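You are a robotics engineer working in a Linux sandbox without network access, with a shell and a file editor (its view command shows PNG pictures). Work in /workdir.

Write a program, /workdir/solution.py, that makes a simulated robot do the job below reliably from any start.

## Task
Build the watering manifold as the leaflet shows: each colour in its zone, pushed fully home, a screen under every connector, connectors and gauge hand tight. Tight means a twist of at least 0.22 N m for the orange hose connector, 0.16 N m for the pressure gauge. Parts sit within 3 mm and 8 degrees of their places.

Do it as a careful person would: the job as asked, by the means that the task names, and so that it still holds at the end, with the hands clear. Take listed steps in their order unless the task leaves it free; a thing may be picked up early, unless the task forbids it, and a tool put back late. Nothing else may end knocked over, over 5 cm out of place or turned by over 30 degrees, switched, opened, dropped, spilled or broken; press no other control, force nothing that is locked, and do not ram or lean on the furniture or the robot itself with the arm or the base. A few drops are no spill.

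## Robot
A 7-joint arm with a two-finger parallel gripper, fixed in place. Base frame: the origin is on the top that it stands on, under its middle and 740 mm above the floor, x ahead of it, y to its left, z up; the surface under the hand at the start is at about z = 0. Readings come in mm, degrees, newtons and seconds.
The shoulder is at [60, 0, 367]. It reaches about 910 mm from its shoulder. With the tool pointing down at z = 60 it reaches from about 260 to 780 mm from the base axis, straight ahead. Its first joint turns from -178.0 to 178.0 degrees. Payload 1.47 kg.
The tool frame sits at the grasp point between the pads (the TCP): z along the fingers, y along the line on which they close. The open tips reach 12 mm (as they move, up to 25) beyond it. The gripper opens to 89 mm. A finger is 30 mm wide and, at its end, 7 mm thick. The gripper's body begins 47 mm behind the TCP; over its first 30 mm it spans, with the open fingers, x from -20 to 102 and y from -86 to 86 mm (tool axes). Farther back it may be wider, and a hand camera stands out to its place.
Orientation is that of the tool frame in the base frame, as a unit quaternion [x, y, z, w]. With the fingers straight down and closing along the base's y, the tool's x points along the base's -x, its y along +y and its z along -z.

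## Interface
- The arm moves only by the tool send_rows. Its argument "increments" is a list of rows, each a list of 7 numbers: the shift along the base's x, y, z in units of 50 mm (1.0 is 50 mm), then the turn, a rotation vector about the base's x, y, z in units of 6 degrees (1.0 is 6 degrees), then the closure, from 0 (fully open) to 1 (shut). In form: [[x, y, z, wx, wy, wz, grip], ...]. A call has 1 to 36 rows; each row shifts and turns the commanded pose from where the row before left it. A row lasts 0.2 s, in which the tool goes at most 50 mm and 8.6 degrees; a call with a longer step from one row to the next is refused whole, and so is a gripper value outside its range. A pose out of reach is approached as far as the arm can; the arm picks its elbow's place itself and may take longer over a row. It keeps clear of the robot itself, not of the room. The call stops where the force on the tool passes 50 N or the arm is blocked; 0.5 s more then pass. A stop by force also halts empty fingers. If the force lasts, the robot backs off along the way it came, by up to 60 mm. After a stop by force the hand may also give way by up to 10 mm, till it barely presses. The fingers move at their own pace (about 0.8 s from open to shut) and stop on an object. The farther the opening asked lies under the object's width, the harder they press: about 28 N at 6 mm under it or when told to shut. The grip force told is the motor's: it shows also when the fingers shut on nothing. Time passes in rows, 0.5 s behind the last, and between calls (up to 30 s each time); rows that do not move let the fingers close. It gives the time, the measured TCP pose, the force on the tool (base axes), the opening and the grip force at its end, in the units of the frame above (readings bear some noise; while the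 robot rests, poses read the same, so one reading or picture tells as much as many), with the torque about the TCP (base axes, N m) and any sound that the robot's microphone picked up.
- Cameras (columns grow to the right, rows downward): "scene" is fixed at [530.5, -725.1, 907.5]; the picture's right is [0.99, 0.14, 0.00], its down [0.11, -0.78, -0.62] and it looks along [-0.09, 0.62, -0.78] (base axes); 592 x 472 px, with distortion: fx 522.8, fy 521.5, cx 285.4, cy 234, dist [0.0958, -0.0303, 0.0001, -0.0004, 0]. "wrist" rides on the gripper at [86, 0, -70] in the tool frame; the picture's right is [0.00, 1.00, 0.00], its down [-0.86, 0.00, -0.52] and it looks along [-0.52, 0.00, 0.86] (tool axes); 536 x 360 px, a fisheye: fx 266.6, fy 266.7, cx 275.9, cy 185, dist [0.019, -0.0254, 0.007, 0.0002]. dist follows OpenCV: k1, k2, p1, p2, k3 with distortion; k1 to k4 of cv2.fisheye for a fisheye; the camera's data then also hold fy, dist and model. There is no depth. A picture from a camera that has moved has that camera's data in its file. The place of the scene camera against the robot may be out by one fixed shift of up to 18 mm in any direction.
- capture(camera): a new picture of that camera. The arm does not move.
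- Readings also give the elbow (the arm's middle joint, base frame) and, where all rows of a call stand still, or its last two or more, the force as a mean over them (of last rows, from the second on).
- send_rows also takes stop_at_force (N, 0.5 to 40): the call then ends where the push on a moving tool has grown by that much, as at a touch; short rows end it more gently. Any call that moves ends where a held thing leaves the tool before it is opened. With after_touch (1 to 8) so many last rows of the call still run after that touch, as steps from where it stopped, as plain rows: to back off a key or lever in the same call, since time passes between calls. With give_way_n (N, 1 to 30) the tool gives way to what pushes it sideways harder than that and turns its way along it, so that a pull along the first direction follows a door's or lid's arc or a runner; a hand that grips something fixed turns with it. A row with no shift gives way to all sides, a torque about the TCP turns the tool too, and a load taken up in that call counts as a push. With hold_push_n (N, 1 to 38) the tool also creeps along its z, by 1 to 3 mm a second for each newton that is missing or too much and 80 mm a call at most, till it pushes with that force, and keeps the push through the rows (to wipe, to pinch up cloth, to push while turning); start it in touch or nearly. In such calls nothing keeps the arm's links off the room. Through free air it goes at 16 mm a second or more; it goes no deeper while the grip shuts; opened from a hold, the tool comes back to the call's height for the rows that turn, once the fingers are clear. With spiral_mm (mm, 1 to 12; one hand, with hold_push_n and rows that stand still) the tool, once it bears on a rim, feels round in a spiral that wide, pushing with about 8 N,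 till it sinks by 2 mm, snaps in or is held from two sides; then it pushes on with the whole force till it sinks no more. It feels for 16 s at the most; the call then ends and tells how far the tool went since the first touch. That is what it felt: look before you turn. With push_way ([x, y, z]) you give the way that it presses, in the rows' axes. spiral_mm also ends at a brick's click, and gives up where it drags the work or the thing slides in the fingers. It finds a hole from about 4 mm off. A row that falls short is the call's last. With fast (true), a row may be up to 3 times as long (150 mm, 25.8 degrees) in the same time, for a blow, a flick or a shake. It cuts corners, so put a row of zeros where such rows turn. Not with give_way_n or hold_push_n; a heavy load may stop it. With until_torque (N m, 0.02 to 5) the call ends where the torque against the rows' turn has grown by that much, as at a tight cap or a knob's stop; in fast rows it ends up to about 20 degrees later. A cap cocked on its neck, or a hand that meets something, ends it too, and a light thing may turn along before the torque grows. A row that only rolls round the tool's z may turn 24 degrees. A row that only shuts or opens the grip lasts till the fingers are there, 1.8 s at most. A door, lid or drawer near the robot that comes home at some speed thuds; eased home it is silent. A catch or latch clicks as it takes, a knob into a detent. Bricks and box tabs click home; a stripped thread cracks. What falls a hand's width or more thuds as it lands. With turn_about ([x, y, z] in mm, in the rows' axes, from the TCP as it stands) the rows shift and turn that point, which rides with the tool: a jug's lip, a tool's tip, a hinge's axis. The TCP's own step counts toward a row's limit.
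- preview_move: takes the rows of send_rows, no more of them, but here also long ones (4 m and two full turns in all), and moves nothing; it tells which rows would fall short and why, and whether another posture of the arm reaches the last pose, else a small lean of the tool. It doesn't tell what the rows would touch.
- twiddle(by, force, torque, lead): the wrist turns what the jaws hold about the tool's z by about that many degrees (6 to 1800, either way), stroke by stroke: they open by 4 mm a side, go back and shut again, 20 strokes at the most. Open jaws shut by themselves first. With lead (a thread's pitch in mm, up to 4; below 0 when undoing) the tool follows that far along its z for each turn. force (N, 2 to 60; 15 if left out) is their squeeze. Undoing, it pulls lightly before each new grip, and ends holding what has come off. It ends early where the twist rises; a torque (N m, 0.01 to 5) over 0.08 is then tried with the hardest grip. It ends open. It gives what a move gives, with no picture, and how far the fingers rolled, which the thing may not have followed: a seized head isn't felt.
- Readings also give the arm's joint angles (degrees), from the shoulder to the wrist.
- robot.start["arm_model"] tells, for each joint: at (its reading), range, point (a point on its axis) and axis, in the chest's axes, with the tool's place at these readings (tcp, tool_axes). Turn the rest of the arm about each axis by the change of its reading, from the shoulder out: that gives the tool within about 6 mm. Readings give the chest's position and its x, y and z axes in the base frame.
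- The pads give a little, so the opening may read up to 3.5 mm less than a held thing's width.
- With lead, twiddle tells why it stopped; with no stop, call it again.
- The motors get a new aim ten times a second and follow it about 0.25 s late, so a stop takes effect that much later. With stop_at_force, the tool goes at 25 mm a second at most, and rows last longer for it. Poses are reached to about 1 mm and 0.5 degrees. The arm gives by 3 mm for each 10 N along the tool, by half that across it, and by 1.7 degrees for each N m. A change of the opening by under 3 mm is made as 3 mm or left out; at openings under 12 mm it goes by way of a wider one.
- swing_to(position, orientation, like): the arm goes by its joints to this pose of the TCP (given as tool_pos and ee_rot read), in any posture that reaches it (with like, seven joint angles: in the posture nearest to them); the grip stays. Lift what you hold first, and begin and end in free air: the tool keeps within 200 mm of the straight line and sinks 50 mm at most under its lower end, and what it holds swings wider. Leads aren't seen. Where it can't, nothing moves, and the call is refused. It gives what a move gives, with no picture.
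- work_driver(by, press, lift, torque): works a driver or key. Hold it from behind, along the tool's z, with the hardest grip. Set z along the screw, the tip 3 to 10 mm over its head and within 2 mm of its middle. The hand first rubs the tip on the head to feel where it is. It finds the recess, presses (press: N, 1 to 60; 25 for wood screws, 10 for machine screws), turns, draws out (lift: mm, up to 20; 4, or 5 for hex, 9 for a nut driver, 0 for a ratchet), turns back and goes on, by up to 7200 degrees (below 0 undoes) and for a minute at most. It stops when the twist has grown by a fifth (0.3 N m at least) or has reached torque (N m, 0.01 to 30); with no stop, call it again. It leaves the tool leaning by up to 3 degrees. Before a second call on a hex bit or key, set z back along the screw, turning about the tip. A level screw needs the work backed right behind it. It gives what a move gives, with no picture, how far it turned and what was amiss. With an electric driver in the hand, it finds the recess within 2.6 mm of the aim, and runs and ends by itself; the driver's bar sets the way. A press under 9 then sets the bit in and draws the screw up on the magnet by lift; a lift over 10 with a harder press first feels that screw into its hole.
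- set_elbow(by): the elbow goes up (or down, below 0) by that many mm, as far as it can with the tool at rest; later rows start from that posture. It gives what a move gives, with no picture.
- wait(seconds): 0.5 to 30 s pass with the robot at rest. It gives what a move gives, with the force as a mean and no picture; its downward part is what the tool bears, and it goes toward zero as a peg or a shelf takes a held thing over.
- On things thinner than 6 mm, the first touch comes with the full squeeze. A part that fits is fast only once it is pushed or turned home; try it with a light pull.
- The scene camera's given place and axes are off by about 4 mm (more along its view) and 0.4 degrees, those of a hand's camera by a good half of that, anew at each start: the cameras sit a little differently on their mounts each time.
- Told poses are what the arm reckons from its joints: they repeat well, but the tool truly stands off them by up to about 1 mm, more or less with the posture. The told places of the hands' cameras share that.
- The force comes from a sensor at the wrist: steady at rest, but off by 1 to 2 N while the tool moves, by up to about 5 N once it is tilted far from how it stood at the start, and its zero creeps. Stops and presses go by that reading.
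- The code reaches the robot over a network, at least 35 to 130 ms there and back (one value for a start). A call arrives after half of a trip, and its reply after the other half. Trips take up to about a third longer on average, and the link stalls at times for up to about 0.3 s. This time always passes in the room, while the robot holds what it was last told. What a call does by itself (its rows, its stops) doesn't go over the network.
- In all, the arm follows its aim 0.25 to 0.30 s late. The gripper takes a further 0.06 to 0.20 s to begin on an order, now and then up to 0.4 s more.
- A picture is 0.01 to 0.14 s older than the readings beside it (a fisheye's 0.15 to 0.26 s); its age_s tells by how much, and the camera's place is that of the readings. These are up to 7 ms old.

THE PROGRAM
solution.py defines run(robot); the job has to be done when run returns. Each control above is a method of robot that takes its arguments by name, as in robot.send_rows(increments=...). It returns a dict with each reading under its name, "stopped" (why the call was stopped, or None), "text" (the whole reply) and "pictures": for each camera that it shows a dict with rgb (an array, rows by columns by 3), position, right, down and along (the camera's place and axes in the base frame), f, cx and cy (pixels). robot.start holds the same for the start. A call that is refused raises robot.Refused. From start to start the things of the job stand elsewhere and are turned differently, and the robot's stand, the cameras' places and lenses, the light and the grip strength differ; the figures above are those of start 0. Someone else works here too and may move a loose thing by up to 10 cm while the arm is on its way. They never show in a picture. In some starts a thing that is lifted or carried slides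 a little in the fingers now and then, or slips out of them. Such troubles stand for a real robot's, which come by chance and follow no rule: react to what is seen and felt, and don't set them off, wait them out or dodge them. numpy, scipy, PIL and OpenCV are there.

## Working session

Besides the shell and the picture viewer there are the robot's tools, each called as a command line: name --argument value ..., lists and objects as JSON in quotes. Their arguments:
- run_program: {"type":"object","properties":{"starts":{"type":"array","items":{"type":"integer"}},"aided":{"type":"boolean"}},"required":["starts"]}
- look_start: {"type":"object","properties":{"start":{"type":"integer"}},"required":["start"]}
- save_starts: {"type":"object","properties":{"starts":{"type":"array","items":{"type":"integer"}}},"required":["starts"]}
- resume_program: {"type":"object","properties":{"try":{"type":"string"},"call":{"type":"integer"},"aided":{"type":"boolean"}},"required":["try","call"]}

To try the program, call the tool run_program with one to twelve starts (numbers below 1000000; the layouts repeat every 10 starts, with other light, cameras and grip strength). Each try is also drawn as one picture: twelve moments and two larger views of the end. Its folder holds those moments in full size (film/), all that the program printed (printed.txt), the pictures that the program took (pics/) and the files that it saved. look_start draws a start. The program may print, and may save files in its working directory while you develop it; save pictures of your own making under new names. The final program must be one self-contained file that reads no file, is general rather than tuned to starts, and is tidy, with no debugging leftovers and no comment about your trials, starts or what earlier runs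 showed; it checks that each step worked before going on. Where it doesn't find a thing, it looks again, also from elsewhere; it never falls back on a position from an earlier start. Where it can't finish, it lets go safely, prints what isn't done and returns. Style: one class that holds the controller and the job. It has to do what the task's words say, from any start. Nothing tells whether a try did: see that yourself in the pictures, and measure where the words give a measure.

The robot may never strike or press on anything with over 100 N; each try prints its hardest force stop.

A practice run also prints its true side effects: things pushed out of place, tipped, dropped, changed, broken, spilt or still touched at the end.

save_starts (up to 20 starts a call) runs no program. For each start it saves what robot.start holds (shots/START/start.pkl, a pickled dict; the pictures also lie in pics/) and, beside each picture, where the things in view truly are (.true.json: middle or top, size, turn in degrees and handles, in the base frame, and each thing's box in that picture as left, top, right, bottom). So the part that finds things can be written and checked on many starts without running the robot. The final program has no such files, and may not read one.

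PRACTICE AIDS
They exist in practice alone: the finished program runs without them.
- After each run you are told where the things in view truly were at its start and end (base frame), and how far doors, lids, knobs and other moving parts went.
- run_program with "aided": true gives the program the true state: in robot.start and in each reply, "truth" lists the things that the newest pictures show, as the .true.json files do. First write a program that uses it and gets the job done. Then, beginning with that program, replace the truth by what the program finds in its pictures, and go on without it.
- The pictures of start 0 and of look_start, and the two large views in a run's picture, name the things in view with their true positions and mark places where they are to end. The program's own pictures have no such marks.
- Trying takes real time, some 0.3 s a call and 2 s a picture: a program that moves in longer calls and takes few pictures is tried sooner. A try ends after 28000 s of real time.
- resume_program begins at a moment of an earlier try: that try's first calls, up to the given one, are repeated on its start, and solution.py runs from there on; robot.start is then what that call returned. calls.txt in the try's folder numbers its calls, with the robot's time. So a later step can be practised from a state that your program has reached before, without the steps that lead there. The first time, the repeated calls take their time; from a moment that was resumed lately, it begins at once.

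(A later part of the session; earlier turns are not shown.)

```bash
cd /workdir && ls && wc -l src/* && cat src/00_head.py src/05_const.py src/08_init.py src/10_arm.py src/20_move.py
```

```text
dev
pics
runs
shots
solution.py
src
start0
v
   79 src/00_head.py
   26 src/05_const.py
   12 src/08_init.py
  117 src/10_arm.py
  198 src/20_move.py
  105 src/25_shapes.py
  192 src/30_see.py
   79 src/40_find.py
  808 total
"""Builds the three-zone watering manifold: gauge and risers, valves, screens, connectors.

Lengths are in mm and angles in degrees. A pose is a 4 x 4 matrix in the base frame.
A part's own z axis runs from its lower end to its upper end, as it is to be fitted;
a valve's x axis points to its handle. The manifold's frame lies on the table under
its middle: x from zone 1 to the gauge, y away from the labels, z up.
"""
from types import SimpleNamespace

import cv2
import numpy as np
from scipy.optimize import least_squares
from scipy.sparse.csgraph import dijkstra
from scipy.spatial.transform import Rotation

X, Y, Z = np.eye(3)


def unit(v):
    v = np.asarray(v, float)
    return v / np.maximum(np.linalg.norm(v, axis=-1, keepdims=True), 1e-9)


def shift(x=0.0, y=0.0, z=0.0):
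    """The pose of a shift; arrays give arrays of poses, here and below."""
    place = np.stack(np.broadcast_arrays(x, y, z), -1)
    pose = np.zeros(place.shape[:-1] + (4, 4)) + np.eye(4)
    pose[..., :3, 3] = place
    return pose


def turn(axis, degrees=1.0):
    spin = np.asarray(axis, float) * np.asarray(degrees, float)[..., None]
    pose = np.zeros(spin.shape[:-1] + (4, 4)) + np.eye(4)
    pose[..., :3, :3] = Rotation.from_rotvec(spin.reshape(-1, 3), degrees=True).as_matrix().reshape(spin.shape + (3,))
    return pose


def moved(pose, centre, twists):
    """A pose after shifts, and turns about a centre, given as (..., 6)."""
    twists = np.asarray(twists, float)
    return shift(*np.moveaxis(centre + twists[..., :3], -1, 0)) @ turn(twists[..., 3:]) @ shift(*-centre) @ pose


def apply(pose, points):
    points = np.asarray(points, float)
    return points @ np.swapaxes(pose[..., :3, :3], -1, -2) + (pose[..., :3, 3] if points.ndim == 1 else pose[..., None, :3, 3])


def inverse(pose):
    return np.linalg.inv(pose)


def angle(a, b):
    return np.degrees(np.arccos(np.clip(np.sum(unit(a) * unit(b), axis=-1), -1, 1)))


def heading(v):
    return np.degrees(np.arctan2(v[1], v[0]))


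def wrap(degrees):
    return (degrees + 180) % 360 - 180


def grid(*ranges):
    """All combinations of the values, as one flat array for each range."""
    return [a.ravel() for a in np.meshgrid(*ranges, indexing="ij")]


def hand(place, azimuth, lean=0.0):
    """Tool pose at a place: fingers down, or leaning to point along the azimuth, the camera behind them."""
    return shift(*place) @ turn(Z, azimuth) @ turn(Y, 180 - np.asarray(lean))


class Setback(Exception):
    """A step did not work out; it may be tried again."""


class Builder:
    """The controller and the job."""

    FULL_GAP = 88.8
    # Balls that enclose the arm's links with all joints at zero: link, centre from the chest, radius.
    ARM_BALLS = [(1, 60, 0, -90, 60), (1, 60, 0, -10, 62),
                 (2, 60, 70, 10, 65), (2, 60, 65, 100, 65), (2, 60, 30, 180, 70), (3, 80, 5, 260, 65),
                 (4, 112, 20, 293, 60), (4, 112, -70, 293, 62), (4, 45, -70, 365, 65), (4, 35, 0, 385, 58),
                 (4, 35, 0, 445, 54), (5, 35, -5, 495, 52), (5, 35, -60, 565, 42), (5, 35, -48, 635, 52),
                 (5, 35, 15, 635, 52), (6, -41, 0, 632, 52), (6, -41, 0, 685, 46)]
    # The same for the gripper's body and its camera, in the tool frame.
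    HAND_BALLS = [(0, 0, -170, 46), (0, -12, -135, 41), (0, 12, -135, 41), (2, -22, -100, 37), (2, 22, -100, 37),
                  (4, -32, -66, 26), (4, 0, -66, 26), (4, 32, -66, 26), (-36, 0, -88, 24), (-36, 0, -104, 24),
                  (92, 0, -76, 24), (66, 0, -96, 13), (48, 0, -110, 13)]

    PORTS = (-120, -40, 40, 120)  # x of the three zones and of the gauge's port
    RIM = 72.0  # height of their mouths
    SOCKET = 19.0  # depth of a socket, in the manifold and in a valve
    LABEL_Y, LABEL_Z = -39.0, 12.4
    RISERS = {"white": 62, "grey": 76, "purple": 90}  # with their lengths, in the order of the zones
    VALVES = ("red", "blue", "green")
    # Strong colours: hue, its tolerance and least strength, in the plane of log(R/G) and log(B/G).
    HUES = {"red": (-10, 22, 0.4), "orange": (-55, 16, 0.75), "green": (-144, 30, 0.28),
            "blue": (132, 25, 0.33), "purple": (57, 28, 0.22)}
    COLOURS = (*HUES, "white", "grey", "black", "wood", None)

    def __init__(self, robot):
        self.robot, self.random = robot, np.random.default_rng(0)
        self.learn_arm()
        self.learn_shapes()
        self.note(robot.start)
        self.aim, self.closure = self.pose.copy(), float(np.clip(1 - self.gap / self.FULL_GAP, 0, 1))
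        self.camera = inverse(self.pose) @ self.view(robot.start["pictures"]["wrist"]).told
        self.mount = np.eye(4)  # how the hand's camera truly sits, against its told place
        self.manifold = None
        self.loose, self.fitted = [], []
        self.held = self.in_hand = None

    # ---------------------------------------------------------------- the arm's geometry

    def learn_arm(self):
        """Takes the joints' axes, and the tool's pose, back to where all joints read zero."""
        model = self.robot.start["arm_model"]
        chest = shift(*self.robot.start["chest position"])
        points, axes = apply(chest, model["point"]), unit(model["axis"])
        tool = shift(*apply(chest, model["tcp"]))
        tool[:3, :3] = Rotation.from_matrix(np.array(model["tool_axes"]).T).as_matrix()
        for j in range(6, -1, -1):
            undo = shift(*points[j]) @ turn(axes[j], -model["at"][j]) @ shift(*-points[j])
            points[j:], axes[j:], tool = apply(undo, points[j:]), axes[j:] @ undo[:3, :3].T, undo @ tool
        self.joint_points, self.joint_axes, self.tool_at_zero = points, axes, tool
        self.low, self.high = np.array(model["range"], float).T
        balls = np.array(self.ARM_BALLS, float)
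        self.ball_link, self.ball_radius = balls[:, 0].astype(int) - 1, balls[:, 4]
        self.ball_centre = apply(chest, balls[:, 1:4])

    def links(self, joints):
        """For postures (n, 7): how each link has moved (n, 7, 4, 4), and the tool's poses."""
        a = np.radians(joints)[:, :, None, None]
        cross = np.cross(np.eye(3), self.joint_axes[:, None, :])
        moves = np.zeros((len(joints), 7, 4, 4))
        moves[..., :3, :3] = np.eye(3) + np.sin(a) * cross + (1 - np.cos(a)) * (cross @ cross)
        moves[..., :3, 3] = self.joint_points - (moves[..., :3, :3] @ self.joint_points[..., None])[..., 0]
        moves[..., 3, 3] = 1
        for j in range(1, 7):
            moves[:, j] = moves[:, j - 1] @ moves[:, j]
        return moves, moves[:, 6] @ self.tool_at_zero

    def jacobian(self, moves, tools):
        """The tool's shift (in units of 300 mm) and turn for a turn of each joint."""
        axes = (moves[..., :3, :3] @ self.joint_axes[..., None])[..., 0]
        points = (moves[..., :3, :3] @ self.joint_points[..., None])[..., 0] + moves[..., :3, 3]
        return np.concatenate([np.cross(axes, tools[:, None, :3, 3] - points) / 300, axes], 2).transpose(0, 2, 1)

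    def solve(self, poses, seeds, steps=40, settle=True):
        """Postures near the seeds that reach the poses, and which of them do."""
        joints = np.array(seeds, float)
        middle, half = (self.low + self.high) / 2, (self.high - self.low) / 2
        for step in range(steps + 1):
            moves, tools = self.links(joints)
            error = np.hstack([(poses[:, :3, 3] - tools[:, :3, 3]) / 300,
                               Rotation.from_matrix(poses[:, :3, :3] @ tools[:, :3, :3].transpose(0, 2, 1)).as_rotvec()])
            if step == steps:
                return joints, np.abs(error).max(1) < 1e-3
            jac = self.jacobian(moves, tools)
            drift = -0.25 * ((joints - middle) / half) ** 7 * (settle and step < steps - 6)
            error = error / np.maximum(1, 2 * np.linalg.norm(error, axis=1, keepdims=True))
            wanted = error[..., None] - jac @ drift[..., None]
            change = jac.transpose(0, 2, 1) @ np.linalg.solve(jac @ jac.transpose(0, 2, 1) + 1e-3 * np.eye(6), wanted)
            change = np.degrees(change[..., 0] + drift)
            change /= np.maximum(1, np.abs(change).max(1, keepdims=True) / 30)
            joints = np.clip(joints + change, self.low + 2, self.high - 2)

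    @staticmethod
    def tip(gap):
        """How far the fingertips reach beyond the TCP at an opening."""
        return np.sqrt(55 ** 2 - (gap / 2 - 9) ** 2) - 29.9

    def finger_balls(self, gap):
        """Balls that fill the two fingers and their knuckles, in the tool frame."""
        tip, side = self.tip(gap), gap / 2
        balls = [(x, side + r, tip - back, r) for back, r in ((3.5, 3.5), (11, 4), (20, 4.5), (30, 5.5))
                 for x in np.linspace(r - 15, 15 - r, 4)]
        balls += [(x, side + out, tip - back, 11) for out, back in ((14, 44), (27, 60)) for x in (-5, 5)]
        balls += [(0, (side + 61) / 2 + 8, (tip - 152) / 2, 16)]
        balls = np.array(balls, float)
        return np.vstack([balls, balls * [1, -1, 1, 1]])

    @staticmethod
    def solid(pose, half, radius=0.0):
        """A box about a pose, widened by a radius around its z axis: so also a cylinder."""
        return np.r_[inverse(pose)[:3].ravel(), half, radius]

    @staticmethod
    def distance(centres, radii, solids):
        """Least distance of sets of balls (n, m, 3) from the solids, for each set; 60 at the most."""
        def gaps(points, solid):
            place = solid[:12].reshape(3, 4)
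            out = np.abs(place[:, :3] @ points + place[:, 3:]) - solid[12:15, None]
            wide = np.hypot(np.maximum(out[0], 0), np.maximum(out[1], 0)) + np.minimum(np.maximum(out[0], out[1]), 0)
            wide -= solid[15]
            return np.hypot(np.maximum(wide, 0), np.maximum(out[2], 0)) + np.minimum(np.maximum(wide, out[2]), 0)

        centres, nearest = centres.astype(np.float32), np.full(len(centres), 60.0)
        middles = centres.mean(1)
        spans = (np.linalg.norm(centres - middles[:, None], axis=2) + radii).max(1)
        for solid in np.asarray(solids, np.float32):
            near = gaps(middles.T, solid) - spans < nearest
            if near.any():
                apart = gaps(centres[near].reshape(-1, 3).T, solid).reshape(near.sum(), -1) - radii
                nearest[near] = np.minimum(nearest[near], apart.min(1))
        return nearest

    def hand_room(self, poses, balls, solids):
        """Least distance from the solids of balls that ride with the tool, at each pose."""
        return self.distance(apply(poses.reshape(-1, 4, 4), balls[:, :3]), balls[:, 3], solids).reshape(poses.shape[:-2])

    def arm_balls(self, joints):
        """The centres of the arm's balls, and the tool's pose, in each posture."""
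        moves, tools = self.links(joints)
        moves = moves[:, self.ball_link]
        return (moves[..., :3, :3] @ self.ball_centre[..., None])[..., 0] + moves[..., :3, 3], tools

    def arm_room(self, joints, solids):
        """Least distance of the arm from the solids and from itself, in each posture."""
        arm, tools = self.arm_balls(joints)
        room = self.distance(arm[:, 3:], self.ball_radius[3:], solids)
        body = np.array(self.HAND_BALLS + [(0, -50, -30, 30), (0, 50, -30, 30)], float)
        centres = apply(tools, body[:, :3])
        for far, radii, near in ((centres, body[:, 3], slice(0, 12)), (arm[:, 12:], self.ball_radius[12:], slice(0, 5))):
            apart = np.linalg.norm(far[:, :, None] - arm[:, None, near], axis=3) - radii[:, None] - self.ball_radius[near]
            room = np.minimum(room, apart.min((1, 2)) + 10)
        return room


    # ---------------------------------------------------------------- moving

    def note(self, reply):
        """Keeps the readings of a reply."""
        self.reply = reply
        self.pose = shift(*reply["tool_pos"])
        self.pose[:3, :3] = Rotation.from_quat(reply["ee_rot"]).as_matrix()
        self.joints = np.array(reply["joint angles"], float)
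        self.force = np.array(reply["contact_force"], float)
        self.gap = reply["finger_gap"]
        return reply

    def send(self, rows, **options):
        """Sends rows of (shift in mm, turn in degrees); tells why they were stopped, if they were."""
        rows = np.asarray(rows, float).reshape(-1, 6)
        for first in range(0, len(rows), 36):
            part = rows[first:first + 36]
            increments = [[*(row[:3] / 50).tolist(), *(row[3:] / 6).tolist(), self.closure] for row in part]
            reply = self.note(self.robot.send_rows(increments=increments, **options))
            for row in part:
                place = self.aim[:3, 3] + row[:3]
                self.aim = turn(row[3:]) @ self.aim
                self.aim[:3, 3] = place
            if reply["stopped"] or options.keys() - {"stop_at_force"} or np.abs(self.aim - self.pose).max() > 4:
                self.aim = self.pose.copy()
            if reply["stopped"]:
                return reply["stopped"]
        return None

    @staticmethod
    def between(start, end):
        """The shift and turn from one pose to another."""
        spin = Rotation.from_matrix(end[:3, :3] @ start[:3, :3].T).as_rotvec(degrees=True)
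        return np.r_[end[:3, 3] - start[:3, 3], spin]

    def line(self, *poses, step=35.0, **options):
        """Straight moves through the poses."""
        rows, last = [], self.aim
        for pose in poses:
            change = self.between(last, pose)
            count = int(max(np.linalg.norm(change[:3]) / step, np.linalg.norm(change[3:]) / min(7.5, step))) + 1
            rows += [change / count] * count
            last = pose
        return self.send(rows, **options)

    def glide(self, *poses, step=35.0):
        """Straight moves through free air."""
        stopped = self.line(*poses, step=step)
        if stopped:
            raise Setback(stopped)

    def trim(self, pose):
        """Takes up what the arm is left short of a pose that it was sent to."""
        for _ in range(2):
            change = self.between(self.pose, pose)
            if np.linalg.norm(change[:3]) < 0.45 and np.linalg.norm(change[3:]) < 0.35:
                return
            self.send([np.clip(change, -4, 4)])

    def open_to(self, gap):
        self.closure = float(np.clip(1 - gap / self.FULL_GAP, 0, 1))
        self.send(np.zeros((2, 6)))

    def riding(self, gap=None):
        """Balls for all that rides with the tool: body, fingers and the held part."""
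        balls = [self.HAND_BALLS, self.finger_balls(self.gap if gap is None else gap)]
        if self.held is not None and gap is None:
            balls.append(self.part_balls(self.held.kind, self.in_hand))
        return np.vstack(balls)

    def follow(self, joints, ways):
        """The postures (n, m, 7) that the arm goes through along ways of poses (n, m, 4, 4), and which work."""
        track, good = [], np.ones(len(joints), bool)
        for k in range(ways.shape[1]):
            ahead, reached = self.solve(ways[:, k], joints, steps=6, settle=False)
            good &= reached & (np.abs(ahead - joints).max(1) < 25)
            joints = ahead
            track.append(joints)
        return np.stack(track, 1), good

    def strain(self, joints):
        """How awkward postures are: near the joints' limits, near a singularity, or twisted."""
        margin = np.minimum(joints - self.low, self.high - joints)
        least = np.linalg.svd(self.jacobian(*self.links(joints)), compute_uv=False)[:, -1]
        return ((np.maximum(0, 30 - margin) / 12) ** 2).sum(1) + (np.maximum(0, 0.25 - least) / 0.09) ** 2 \
            + (joints[:, 2] / 80) ** 2 + (joints[:, 4] / 130) ** 4 + (np.minimum(0, joints[:, 1] + 30) / 40) ** 2

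    def choose(self, ways, costs, start=None, count=40):
        """Of ways (n, m, 4, 4) that suit the hand, the one that suits the arm best: cost, index, first posture."""
        start = self.joints if start is None else start
        solids, best = self.solids(), None
        order = np.argsort(costs)
        order = order[np.isfinite(np.asarray(costs)[order])]
        for first in range(0, min(len(order), 12 * count), count):
            if best is not None and best[0] < costs[order[first]] + 2.5:
                break
            index = np.repeat(order[first:first + count], 12)
            wrist = ways[index, 0, :3, 3] - 250 * ways[index, 0, :3, 2] - self.joint_points[0]
            seeds = self.random.normal([0, 10, 0, 115, 0, 45, 0], [10, 20, 30, 20, 55, 45, 90], (len(index), 7))
            seeds[:, 0] += heading(wrist.T) - 0.7 * seeds[:, 2]
            seeds[::12] = start
            joints, good = self.solve(ways[index, 0], np.clip(seeds, self.low + 15, self.high - 15))
            index, joints = index[good], joints[good]
            if not len(index):
                continue
            track, good = self.follow(joints, ways[index])
            flat = track.reshape(-1, 7)
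            room = self.arm_room(flat, solids).reshape(len(index), -1).min(1)
            total = np.asarray(costs)[index] + self.strain(flat).reshape(len(index), -1).max(1) \
                + (np.maximum(0, 50 - room) / 20) ** 2 + np.linalg.norm(joints - start, axis=1) / 200
            total[~good | (room < 10)] = np.inf
            k = np.argmin(total)
            if np.isfinite(total[k]) and (best is None or total[k] < best[0]):
                best = total[k], index[k], joints[k]
        return best

    def go(self, ways, costs):
        """Swings to the start of the best of the ways, and returns that way."""
        best = self.choose(ways, costs)
        if best is None:
            raise Setback("the arm cannot get there")
        self.travel(best[2])
        return ways[best[1]]

    def route(self, goal):
        """Postures to swing through on the way to a goal, clear of all that is known."""
        solids, balls = self.solids(), self.riding()

        def room(joints):
            return np.minimum(self.arm_room(joints, solids), self.hand_room(self.links(joints)[1], balls, solids))

        ends = np.array([self.joints, goal])
        end_room, end_tools = room(ends), self.links(ends)[1]

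        def clear(a, b):
            joints = a + np.linspace(0, 1, int(np.abs(b - a).max() / 3) + 3)[:, None] * (b - a)
            away = np.abs(joints[:, None] - ends).max(2)
            return np.all(room(joints) >= np.minimum(40, (end_room - 3 + 0.5 * away).min(1)))

        if clear(*ends):
            return [goal]
        lifted = np.array([shift(z=z) @ tool for z in (60, 130, 220) for tool in end_tools])
        lifted = self.solve(lifted, np.tile(ends, (3, 1)), steps=15)[0]
        for spread in (15, 30, 55):
            picks = self.random.integers(0, 3, (2, 70))
            mix = self.random.random((70, 1))
            nodes = mix * lifted[2 * picks[0]] + (1 - mix) * lifted[2 * picks[1] + 1]
            nodes[20:] += self.random.normal(0, spread, (50, 7))
            nodes = np.clip(nodes, self.low + 22, self.high - 22)
            nodes = np.vstack([ends, lifted, nodes[(room(nodes) > 50) & (self.strain(nodes) < 8)]])
            cost = np.linalg.norm(nodes[:, None] - nodes, axis=2) + 30
            checked = {}
            for _ in range(400):
                length, before = dijkstra(cost, indices=1, return_predecessors=True)
                if not np.isfinite(length[0]):
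                    break
                path = [0]
                while path[-1] != 1:
                    path.append(before[path[-1]])
                for a, b in zip(path, path[1:]):
                    if (a, b) not in checked:
                        checked[a, b] = checked[b, a] = clear(nodes[a], nodes[b])
                    if not checked[a, b]:
                        cost[a, b] = cost[b, a] = 0
                        break
                else:
                    return list(nodes[path[1:]])
        raise Setback("no clear way for the arm")

    def travel(self, goal):
        """Swings the arm to a posture, and plans anew if it ends up in another one."""
        for _ in range(5):
            if all(self.swing_in_legs(posture) for posture in self.route(goal)):
                return
        raise Setback("the arm does not take the planned posture")

    def swing_in_legs(self, posture, depth=0):
        """Goes straight in the joints, in legs over which the tool neither bows out nor sinks far."""
        start, share = self.joints, np.linspace(0, 1, 9)[:, None]
        path = self.links(start + share * (posture - start))[1][:, :3, 3]
        bow = np.linalg.norm(path - path[0] - share * (path[-1] - path[0]), axis=1).max()
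        sink = min(path[0, 2], path[-1, 2]) - path[:, 2].min()
        if np.abs(posture - start).max() < 110 and bow < 120 and sink < 25:
            try:
                return self.swing(posture)
            except self.robot.Refused:
                pass
        return depth < 4 and all(self.swing_in_legs(part, depth + 1) for part in ((start + posture) / 2, posture))

    def swing(self, posture):
        tool = self.links(posture[None])[1][0]
        reply = self.note(self.robot.swing_to(position=tool[:3, 3].tolist(), like=posture.tolist(),
                                              orientation=Rotation.from_matrix(tool[:3, :3]).as_quat().tolist()))
        self.aim = self.pose.copy() if reply["stopped"] else tool
        if reply["stopped"]:
            raise Setback(reply["stopped"])
        return np.abs(self.joints - posture).max() < 20
```

```bash
cd /workdir && cat src/25_shapes.py src/30_see.py src/40_find.py
```

```text
    # ---------------------------------------------------------------- the things

    def shape(self, bodies, grips=(), tilts=(), rolls=(0,)):
        """A kind of thing made of round bodies, each with the x of its axis and a profile.

        A profile runs from the middle below, up the wall, to the middle on top, as (radius, height,
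        colour of the next stretch). Grips are stretches (from, to, radius) that the pads can hold.
        The thing can rest at each of the tilts, rolled about its axis by any of the rolls.
        """
        skin, cylinders, profiles = [], [], []
        for x, profile in bodies:
            corners = np.array([p[:2] for p in profile], float)
            colours = np.array([self.COLOURS.index(p[2]) for p in profile[:-1]])
            normals = unit(np.diff(corners, axis=0))[:, ::-1] * [1, -1]
            profiles.append(SimpleNamespace(x=x, corners=corners, colours=colours, normals=normals))
            for a, b, (out, up), colour in zip(corners, corners[1:], normals, colours):
                area = np.pi * (a[0] + b[0]) * np.linalg.norm(b - a)
                count = max(int(area / (1.1 * corners[:, 0].max() + 6)), 8)
                r, s = (a + (np.arange(count)[:, None] + 0.5) / count * (b - a)).T
                cos, sin = np.cos(2.39996 * np.arange(count)), np.sin(2.39996 * np.arange(count))
                skin.append(np.stack(np.broadcast_arrays(x + r * cos, r * sin, s, out * cos, out * sin, up,
                                                         area * r / r.sum(), colour), 1))
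                steps = np.linspace(a, b, int(abs(b[0] - a[0]) / 2) + 2) if b[1] > a[1] else []
                cylinders += [(x, p[1], q[1], max(p[0], q[0])) for p, q in zip(steps, steps[1:])]
        skin = np.vstack(skin)
        main = profiles[0]
        return SimpleNamespace(points=skin[:, :3], normals=skin[:, 3:6], areas=skin[:, 6], colours=skin[:, 7].astype(int),
                               profiles=profiles, cylinders=cylinders, grips=grips, tilts=tilts, rolls=rolls,
                               length=main.corners[-1, 1], radius=main.corners[:, 0].max(),
                               middle=np.average(skin[:, :3], 0, skin[:, 6]) * Z)

    def learn_shapes(self):
        shapes = self.shapes = {}
        for c, length in self.RISERS.items():
            tube = [(0, 0, None), (10.5, 0, c), (13.35, 0, c), (13.35, length, c), (10.5, length, None), (0, length, None)]
            shapes[c + " riser"] = self.shape([(0, tube)], [(0, length, 13.35)], (90, 0))
        for c in self.VALVES:
            body = [(0, 0, None), (13.5, 0, c), (16.8, 0, c), (16.8, 21, c), (19.5, 27, c), (19.5, 43, c), (14.5, 53, c),
                    (13, 53, c), (13, 66, c), (9.5, 66, None), (0, 66, None)]
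            handle = [(0, 20, "black"), (4.3, 20, "black"), (4.3, 50, "black"), (0, 50, None)]
            shapes[c + " valve"] = self.shape([(0, body), (30, handle)], [(0, 21, 16.8), (27, 43, 19.5), (53, 66, 13)],
                                              (90, 0, 180), (59, 90, 135, 180, 225, 270, 301))
        c = "orange"
        nut = [(0, 0, None), (13, 0, c), (17.5, 0, c), (17.5, 15, c), (10, 17, c), (10, 22, c), (8, 22, c), (8, 40, c),
               (4.5, 40, None), (0, 40, None)]
        shapes["connector"] = self.shape([(0, nut)], [(0, 15, 17.5), (24, 40, 8)], (0, 90, 111, 180))
        cone = [(0, 0, None), (4, 0, "black"), (7.5, 15, "red"), (12.5, 15, "red"), (12.5, 18, "red"), (7, 18, "black"),
                (0, 18, None)]
        shapes["screen"] = self.shape([(0, cone)], [(12, 18, 7.5)], (0, 60, 180))
        c = "black"
        case = [(0, 0, None), (6.5, 0, None), (6.5, 11, None), (8, 11, None), (8, 19, c), (24, 19, c), (24, 38, c),
                (25, 38, c), (25, 43, c), (23, 43, "white"), (0, 43, None)]
        shapes["gauge"] = self.shape([(0, case)], [(19, 43, 24.6)], (0, 47, 90, 180))

    def rest(self, shape, tilt, roll=0.0):
        """The pose of a thing that rests at a tilt with its middle over the origin."""
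        pose = turn(Y, tilt) @ turn(Z, roll) @ shift(*-shape.middle)
        return shift(z=-self.lowest(shape, pose)) @ pose

    @staticmethod
    def lowest(shape, pose):
        level = np.hypot(pose[2, 0], pose[2, 1])
        return min((pose[2, 3] + pose[2, 0] * p.x + pose[2, 2] * p.corners[:, 1] - level * p.corners[:, 0]).min()
                   for p in shape.profiles)

    def part_solids(self, kind, pose):
        return [self.solid(pose @ shift(x, 0, (low + high) / 2), (0, 0, (high - low) / 2), radius)
                for x, low, high, radius in self.shapes[kind].cylinders]

    def part_balls(self, kind, pose):
        """Balls that fill a part."""
        return np.array([[*apply(pose, (x, 0, s)), radius] for x, low, high, radius in self.shapes[kind].cylinders
                         for s in np.linspace(low, high, int((high - low) / radius) + 3)[1:-1]])

    def fixtures(self):
        """What stands on the bench besides the parts and may hide them, as solids."""
        at, solid = self.manifold, self.solid
        things = [solid(at @ shift(z=35) @ turn(Y, 90), (0, 0, 183), 18)]
        things += [solid(at @ shift(x, 0, self.RIM / 2), (0, 0, self.RIM / 2), 17) for x in self.PORTS]
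        things += [solid(at @ shift(x, self.LABEL_Y, 6), (31, 11, 6.4)) for x in self.PORTS]
        things += [solid(at @ shift(x, -120, 12.5), (0, 0, 12.5), r) for x, r in ((-102, 11), (-52, 11), (-2, 11), (90, 9))]
        for x, y, half in ((0, 133, 212), (-760, 150, 245)):  # the leaflet, and a chart like it
            things.append(solid(at @ shift(x, y) @ turn(X, -26.8) @ shift(0, 4, 148), (half, 4, 150)))
            things.append(solid(at @ shift(x, y + 100), (half, 96, 3)))
        things += [solid(at @ shift(-390, 22, 6), (53, 175, 7)), solid(at @ shift(-775, 0, 38), (290, 135, 38))]
        return things + self.stand()

    def stand(self):
        """The robot's own plate, pedestal, pole and column."""
        return [self.solid(shift(0, 52, 85), (137, 185, 16)), self.solid(shift(z=35), (0, 0, 35), 135),
                self.solid(shift(-90, 180, 500), (0, 0, 500), 40), self.solid(shift(60, 0, 170), (0, 0, 70), 60)]

    def solids(self, without=None):
        """All that the arm keeps clear of: table, wall, boards, fixtures and parts."""
        if self.manifold is None:
            return self.stand() + [self.solid(shift(z=-500), (3e3, 3e3, 700))]
        at, solid = self.manifold, self.solid
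        things = [solid(at @ shift(z=-500), (3e3, 3e3, 500)), solid(at @ shift(0, 850), (3e3, 500, 3e3)),
                  solid(at @ shift(0, -4, 6), (189, 51, 6)), solid(at @ shift(0, -120, 3), (136, 26, 3)),
                  solid(at @ shift(1295), (1e3, 1e3, 2)), solid(at @ shift(1420), (1e3, 1e3, 45))]
        for part in self.loose + self.fitted:
            if part is not without:
                things += self.part_solids(part.kind, part.pose)
        return things + self.fixtures()

    # ---------------------------------------------------------------- seeing

    def view(self, picture, mount=np.eye(4)):
        """A picture with its camera, and for each colour how surely (-1 to 1) each pixel has it."""
        told = shift(*picture["position"])
        told[:3, :3] = Rotation.from_matrix(np.array([picture[k] for k in ("right", "down", "along")]).T).as_matrix()
        rgb = np.asarray(picture["rgb"], np.float32)[..., :3]
        log = np.log(cv2.GaussianBlur(rgb, (0, 0), 0.6) + 8)
        tint = np.dstack([log[..., 0] - log[..., 1], log[..., 2] - log[..., 1], log.mean(2)])
        wood = np.array([0.16, -0.28, 4.95])
        for within in (0.15, 0.1, 0.07, 0.07):
            like = tint[::3, ::3][(np.linalg.norm(tint[::3, ::3, :2] - wood[:2], axis=2) < within) & (tint[::3, ::3, 2] > 4)]
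            wood = np.median(like, 0) if len(like) > 300 else wood
        u, v, light = np.moveaxis(tint - (wood - [0.15, -0.28, 0]).astype(np.float32), 2, 0)
        strength, hue = np.hypot(u, v), np.degrees(np.arctan2(v, u))
        maps = [np.minimum((strength - least) / 0.1, (within - np.abs(wrap(hue - centre))) / 6)
                for centre, within, least in self.HUES.values()]
        plain = (0.16 - strength) / 0.05
        maps += [np.minimum(plain, (light + 0.35) / 0.15), np.minimum(plain, (0.7 - np.abs(light + 0.5)) / 0.15),
                 np.minimum((-0.85 - light) / 0.15, (0.45 - strength) / 0.1),
                 (0.17 - np.hypot(u - 0.17, v + 0.33)) / 0.05, np.zeros_like(u)]
        colours = np.clip(maps, -1, 1)
        colours[:, [0, -1]] = colours[:, :, [0, -1]] = 0
        return SimpleNamespace(rgb=rgb, colours=colours, told=told, pose=told @ mount, lens=picture,
                               hidden=np.pad(np.zeros(np.subtract(u.shape, 2), bool), 1, constant_values=True))

    def look(self):
        """A picture from the hand at rest."""
        self.note(self.robot.wait(seconds=0.5))
        view = self.view(self.robot.capture(camera="wrist")["pictures"]["wrist"], self.mount)
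        view.tool, view.gap, view.joints = self.pose, self.gap, self.joints
        return view

    @staticmethod
    def project(view, points):
        lens, k = view.lens, view.lens["dist"]
        q = (points - view.pose[:3, 3]) @ view.pose[:3, :3]
        r = np.hypot(q[..., 0], q[..., 1]) + 1e-9
        off_axis = np.arctan2(r, q[..., 2])
        if lens["model"] == "fisheye":
            t, k = np.minimum(off_axis, 1.5), k[::-1]
        else:
            t, k = np.tan(np.minimum(off_axis, 0.85)), [k[4], k[1], k[0]]
        return q[..., :2] * (t * np.polyval([*k, 1], t * t) / r)[..., None] * [lens["f"], lens["fy"]] + [lens["cx"], lens["cy"]]

    @staticmethod
    def cells(view, pixels):
        """The rows and columns of pixels, kept inside the picture."""
        height, width = view.hidden.shape
        return np.clip(pixels[..., 1] + 0.5, 0, height - 1).astype(int), np.clip(pixels[..., 0] + 0.5, 0, width - 1).astype(int)

    def hide(self, view, bench=True):
        """Leaves out of a view the robot and, with bench, all but the bare table and the loose parts."""
        around = np.radians(np.arange(0, 360, 15))
        ring = np.stack([np.cos(around), np.sin(around), 0 * around], 1)
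        square = np.clip(ring * np.sqrt(2), -1, 1)
        arm = np.c_[self.arm_balls(view.joints[None])[0][0], self.ball_radius][:12]
        fingers = np.vstack([self.finger_balls(view.gap), self.HAND_BALLS[5:8]])
        mask = np.zeros(view.hidden.shape, np.uint8)
        outlines = []
        if bench:
            table = apply(self.manifold, square * [400, 390, 0] + [-108, -48, 0])
            cv2.fillPoly(mask, [self.project(view, table).round().astype(np.int32)], 1)
            mask = 1 - mask
            for solid in self.fixtures() + [s for part in self.fitted for s in self.part_solids(part.kind, part.pose)]:
                points = square * solid[12:15] + ring * solid[15] + np.linspace(-1, 1, 7)[:, None, None] * solid[14] * Z
                outlines.append(apply(inverse(np.r_[solid[:12], 0, 0, 0, 1].reshape(4, 4)), points.reshape(-1, 3)))
        for *centre, radius in np.vstack([arm, np.c_[apply(view.tool, fingers[:, :3]), fingers[:, 3] + 2]]):
            outlines.append(centre + radius * np.vstack([ring, ring[:, [2, 0, 1]], ring[:, [1, 2, 0]]]))
        for points in outlines:
            if angle(points - view.pose[:3, 3], view.pose[:3, 2]).min() < 75:
                cv2.fillConvexPoly(mask, cv2.convexHull(self.project(view, points).round().astype(np.int32)), 1)
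        view.hidden |= cv2.dilate(mask, np.ones((3, 3))).astype(bool) | (view.rgb.max(2) < 4)
        view.colours[:, view.hidden] = 0
        return view

    def cover(self, shape, poses, views, grow=0.0):
        """For each pose: the area over which the views show the thing's colours less that over
        which they show others, and the area in sight."""
        shown = in_sight = 0
        points = shape.points + grow * shape.normals
        for view in views:
            eyes = ((view.pose[:3, 3] - poses[:, None, :3, 3]) @ poses[:, :3, :3])
            areas = np.maximum((unit(eyes - points) * shape.normals).sum(2), 0) * shape.areas
            rows, columns = self.cells(view, self.project(view, apply(poses, points)))
            shown += (areas * view.colours[shape.colours, rows, columns]).sum(1)
            in_sight += (areas * ~view.hidden[rows, columns] * (shape.colours < len(self.COLOURS) - 1)).sum(1)
        return shown / len(views), in_sight / len(views)

    def search(self, shape, poses, views, freedoms):
        """The pose that suits the views best, by trying the poses and ever smaller moves of the best."""
        for scale in (1, 0.7, 0.45, 0.3, 0.15, 0.08):
            best = poses[np.argsort(-self.cover(shape, poses, views)[0])[:2 + int(6 * scale)]]
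            poses = [moved(pose, apply(pose, shape.middle), self.random.normal(0, scale, (22, len(freedoms(pose)))) @ freedoms(pose))
                     for pose in best]
            poses = np.vstack([best, *poses])
        return poses[np.argmax(self.cover(shape, poses, views)[0])]

    def likeness(self, shape, pose, views):
        """How well (1 at best) the views show the thing there and no more of its colour around it."""
        inside, area = self.cover(shape, pose[None], views)
        around, more = self.cover(shape, pose[None], views, grow=shape.radius / 2)
        return float((inside[0] - max(around[0] / (more[0] + 1) - 0.55, 0) * 1.5 * area[0]) / (area[0] + shape.areas.sum() / 40))

    @staticmethod
    def outline(shape, eye):
        """Points on the edges of a thing as seen from an eye in its frame, the edges' directions and colours."""
        found = []
        for body in shape.profiles:
            ex, ey, ez = eye - body.x * X
            toward, away = np.arctan2(ey, ex), np.hypot(ex, ey)
            for k, ((r, s), (out, up), colour) in enumerate(zip(body.corners, body.normals, body.colours)):
                if r > 0:  # the ring between two stretches, where they part in colour or one faces away
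                    around = np.linspace(0, 2 * np.pi, int(2.5 * r) + 8, endpoint=False)
                    before, after = (n[0] * (away * np.cos(around - toward) - r) + n[1] * (ez - s) > 0 for n in body.normals[k - 1:k + 1])
                    keep = (before != after) | (before & (colour != body.colours[k - 1]))
                    colours = np.where(before & after, min(colour, body.colours[k - 1]), np.where(after, colour, body.colours[k - 1]))
                    cos, sin = np.cos(around), np.sin(around)
                    found.append(np.stack(np.broadcast_arrays(body.x + r * cos, r * sin, s, -sin, cos, 0, colours), 1)[keep])
                rise = body.corners[k + 1] - body.corners[k]
                side = (r - up / out * (ez - s)) / (away + 1e-9) if out > 0.3 else 1
                if abs(side) < 1:  # the two lines along which the wall turns away
                    r, s = (body.corners[k] + np.linspace(0, 1, int(rise[1] / 2.5) + 3)[1:-1, None] * rise).T
                    for around in toward + np.arccos(side) * np.array([1, -1]):
                        cos, sin = np.cos(around), np.sin(around)
                        found.append(np.stack(np.broadcast_arrays(body.x + r * cos, r * sin, s, -up * cos, -up * sin, out, colour), 1))
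        found = np.vstack(found)
        sight = found[:, None, :3] + unit(eye - found[:, None, :3]) * np.geomspace(1, 60, 14)[:, None]
        for body in shape.profiles:
            inside = np.hypot(sight[..., 0] - body.x, sight[..., 1]) + 0.3 < np.interp(sight[..., 2], *body.corners.T[::-1], 0, 0)
            found, sight = found[~inside.any(1)], sight[~inside.any(1)]
        return found[:, :3], found[:, 3:6], found[:, 6].astype(int)

    def edges(self, view, points, directions, colours, reach, channels):
        """Looks across each point's edge for the steepest change: its pixel, the way across, and a weight."""
        pixels = self.project(view, points)
        across = unit(self.project(view, points + 0.1 * directions) - pixels)[:, ::-1] * [1, -1]
        steps = np.arange(-reach - 1.5, reach + 1.6, 0.5)
        strips = (pixels[:, None] + steps[:, None] * across[:, None]).astype(np.float32)
        values = cv2.remap(view.rgb, strips[..., 0], strips[..., 1], cv2.INTER_LINEAR) @ channels
        slope = np.linalg.norm(values[:, 4:] - values[:, :-4], axis=2)
        peaks = (slope[:, 1:-1] >= np.maximum(slope[:, :-2], slope[:, 2:])) * slope[:, 1:-1] * np.exp(-0.5 * (steps[3:-3] / reach) ** 2)
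        best = peaks.argmax(1)
        before, top, after = (slope[np.arange(len(best)), best + k] for k in range(3))
        offset = steps[3:-3][best] + np.clip(0.25 * (after - before) / (2 * top - before - after + 1e-6), -0.3, 0.3)
        pixels = pixels + offset[:, None] * across
        beside = self.cells(view, pixels[:, None] + np.array([-2.5, -1.5, 1.5, 2.5])[:, None] * across[:, None])
        valid = (view.colours[(colours[:, None], *beside)].max(1) > 0) & ~view.hidden[beside].any(1)
        return pixels, across, valid * np.clip((peaks.max(1) - 8) / 25, 0, 1)

    def adjust(self, pixels_of, edges, start, tolerance):
        """The parameters, each about 1 in size, that put the model's pixels on the edges found."""
        found, across, weight = (np.concatenate(column) for column in zip(*edges))

        def misfit(x):
            error = weight * ((pixels_of(x) - found) * across).sum(1) / tolerance
            return np.r_[0.6 * error / np.sqrt(1 + error ** 2 / 4), x]

        return least_squares(misfit, start, method="lm", x_scale=0.1, max_nfev=12 * len(start) + 12, xtol=1e-4).x

    def refine(self, shape, pose, views, freedoms):
        """Fits the thing's outline to the edges in the views, moving it by the freedoms (k, 6) alone."""
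        centre, x = apply(pose, shape.middle), np.zeros(len(freedoms))
        channels = np.array([[0.2, 0.2, 0.2], [1, -1, 0], [0.5, 0.5, -1]], np.float32).T
        for reach in (4, 3, 2, 1.5):
            now = moved(pose, centre, x @ freedoms)
            lines = [self.outline(shape, apply(inverse(now), view.pose[:3, 3])) for view in views]
            edges = [self.edges(view, apply(now, points), directions @ now[:3, :3].T, colours, reach, channels)
                     for view, (points, directions, colours) in zip(views, lines)]

            def pixels_of(x):
                trial = moved(pose, centre, x @ freedoms)
                return np.vstack([self.project(view, apply(trial, line[0])) for view, line in zip(views, lines)])

            x = self.adjust(pixels_of, edges, x, reach / 5)
        return moved(pose, centre, x @ freedoms)

    def peaks(self, views, colours, frame, reach, size, count):
        """Places on the level of a frame, within reach of its origin, where the views show most of the colours."""
        step = max(size / 4, reach / 300)
        along = np.arange(-reach, reach, step)
        points = apply(frame, np.stack([*grid(along, along), np.zeros(len(along) ** 2)], 1))
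        total = weights = 0
        for view in views:
            cells = self.cells(view, self.project(view, points))
            weight = ~view.hidden[cells] / ((points - view.pose[:3, 3]) ** 2).sum(1) ** 2
            total += weight * view.colours[colours].max(0)[cells].clip(0)
            weights += weight
        share = cv2.GaussianBlur((total / (weights + 1e-20)).reshape(len(along), -1), (0, 0), size / step / 2)
        top = ((share >= cv2.dilate(share, np.ones((9, 9)))) & (share > 0.08)).ravel()
        return points[top][np.argsort(-share.ravel()[top])[:count]]

    # ---------------------------------------------------------------- finding the manifold

    def aim_camera(self, point, distance, unlike=(), rolled=None):
        """Takes the camera to where it sees a point, if it can from another side than the views unlike."""
        slant, around, roll = grid((8, 22, 36, 50), np.arange(0, 360, 45), np.arange(0, 360, 30))
        cameras = shift(*point) @ turn(Z, around) @ turn(Y, slant) @ turn(Z, roll - around) @ shift(z=distance) @ turn(X, 170)
        tools, sights = cameras @ inverse(self.camera), cameras[:, :3, 3] - point
        solids = self.solids()
        blocked = self.distance(point + unit(sights)[:, None] * np.arange(55, distance, 10)[:, None], 0, solids) < 15
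        costs = (slant / 30) ** 2 + (angle(tools[:, :3, 2], -Z) / 45) ** 2 + 6 * blocked
        for view in unlike:
            costs += np.maximum(0, 35 - angle(sights, view.pose[:3, 3] - point)) / 5
        if rolled is not None:
            costs += np.abs(wrap(roll - rolled)) / 20
        room = self.hand_room(tools, self.riding(), solids)
        self.go(tools[:, None], np.where(room > 25, costs + np.maximum(0, 50 - room) / 15, np.inf))
        return self.look()

    def spot_manifold(self, view):
        """Looks for the row of labels in front of the white pipe: how well it is seen, and its frame."""
        marks = [(x + 23 + dx, self.LABEL_Y + dy, self.LABEL_Z, colour, 1.2)
                 for x, colour in zip(self.PORTS, self.VALVES) for dx in (-2, 2) for dy in (-3, 3)]
        marks += [(x + dx, self.LABEL_Y + dy, self.LABEL_Z, "wood", 0.5) for x in self.PORTS for dx in (-40, 40) for dy in (-6, 6)]
        marks += [(x, y, 0, "wood", 0.5) for x in range(-160, 161, 40) for y in (-65, -80)]
        marks += [(x, y, 45, "white", 0.6) for x in range(-170, 171, 20) for y in (-8, 4)]
        shape = SimpleNamespace(points=np.array([m[:3] for m in marks], float), normals=np.tile(Z, (len(marks), 1)),
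                                colours=np.array([self.COLOURS.index(m[3]) for m in marks]),
                                areas=np.array([m[4] for m in marks]), middle=np.zeros(3))
        poses = [shift(*place) @ turn(Z, np.arange(0, 360, 3)) @ shift(-x - 23, -self.LABEL_Y, -self.LABEL_Z)
                 for x, colour in zip(self.PORTS, self.VALVES)
                 for place in self.peaks([view], [self.COLOURS.index(colour)], shift(z=self.LABEL_Z), 900, 8, 25)]
        if not poses:
            return 0.0, None
        pose = self.search(shape, np.vstack(poses), [view], lambda pose: np.diag([3, 3, 0, 0, 0, 1.5]))
        shown, area = self.cover(shape, pose[None], [view])
        return shown[0] / (area[0] + 5), pose

    def find_manifold(self):
        """First roughly, from the scene camera or with the hand turned about; then from close by."""
        for attempt in range(8):
            views = [self.view(self.robot.capture(camera="scene")["pictures"]["scene"]), self.look()]
            seen, pose = max((self.spot_manifold(view) for view in views), key=lambda found: found[0])
            if seen > 0.4:
                self.manifold = pose
                seen, pose = self.spot_manifold(self.aim_camera(apply(pose, (0, -50, 0)), 360))
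                if seen > 0.4:
                    self.manifold = pose
                    return
            self.manifold = None
            self.glide(self.aim @ turn(Z, self.random.uniform(-120, 120) / 2 - self.joints[6] / 2) @ shift(z=-15))
        raise Setback("the manifold is not to be seen")

    def calibrate(self, views):
        """Fits the manifold's place and the camera's seat on the hand to the labels' edges in all views."""
        rim = [(dx, dy, 1, 0) for dx in range(-25, 26, 5) for dy in (-10, 10)] + [(dx, dy, 0, 1) for dx in (-30, 30) for dy in (-6, -3, 0, 3, 6)]
        points = np.array([(x + dx, self.LABEL_Y + dy, self.LABEL_Z) for x in self.PORTS for dx, dy, _, _ in rim])
        directions = np.array([(ax, ay, 0) for _ in self.PORTS for _, _, ax, ay in rim], float)
        colours = np.full(len(points), self.COLOURS.index("wood"))
        warmth = np.array([[1], [0], [-1]], np.float32)
        rough, x = self.manifold, np.zeros(10)

        def pixels_of(x):
            self.mount = moved(np.eye(4), np.zeros(3), x[:6] * [2, 2, 2, 0.3, 0.3, 0.3])
            self.manifold = moved(rough, rough[:3, 3], np.r_[x[6:9] * [10, 10, 3], 0, 0, 3 * x[9]])
            for view in views:
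                view.pose = view.told @ self.mount
            return np.vstack([self.project(view, apply(self.manifold, points)) for view in views])

        for reach in (9, 7, 5, 3, 2, 2):
            pixels_of(x)
            edges = [self.edges(view, apply(self.manifold, points), directions @ self.manifold[:3, :3].T, colours, reach, warmth)
                     for view in views]
            x = self.adjust(pixels_of, edges, x, reach / 3)
        found, across, weight = (np.concatenate(column) for column in zip(*edges))
        error = np.abs(((pixels_of(x) - found) * across).sum(1))
        if (weight * (error < 1.5)).sum() < 250:
            raise Setback("the labels are not seen well enough")
        return np.average(error, weights=weight), (weight * (error < 1.5)).sum()
```

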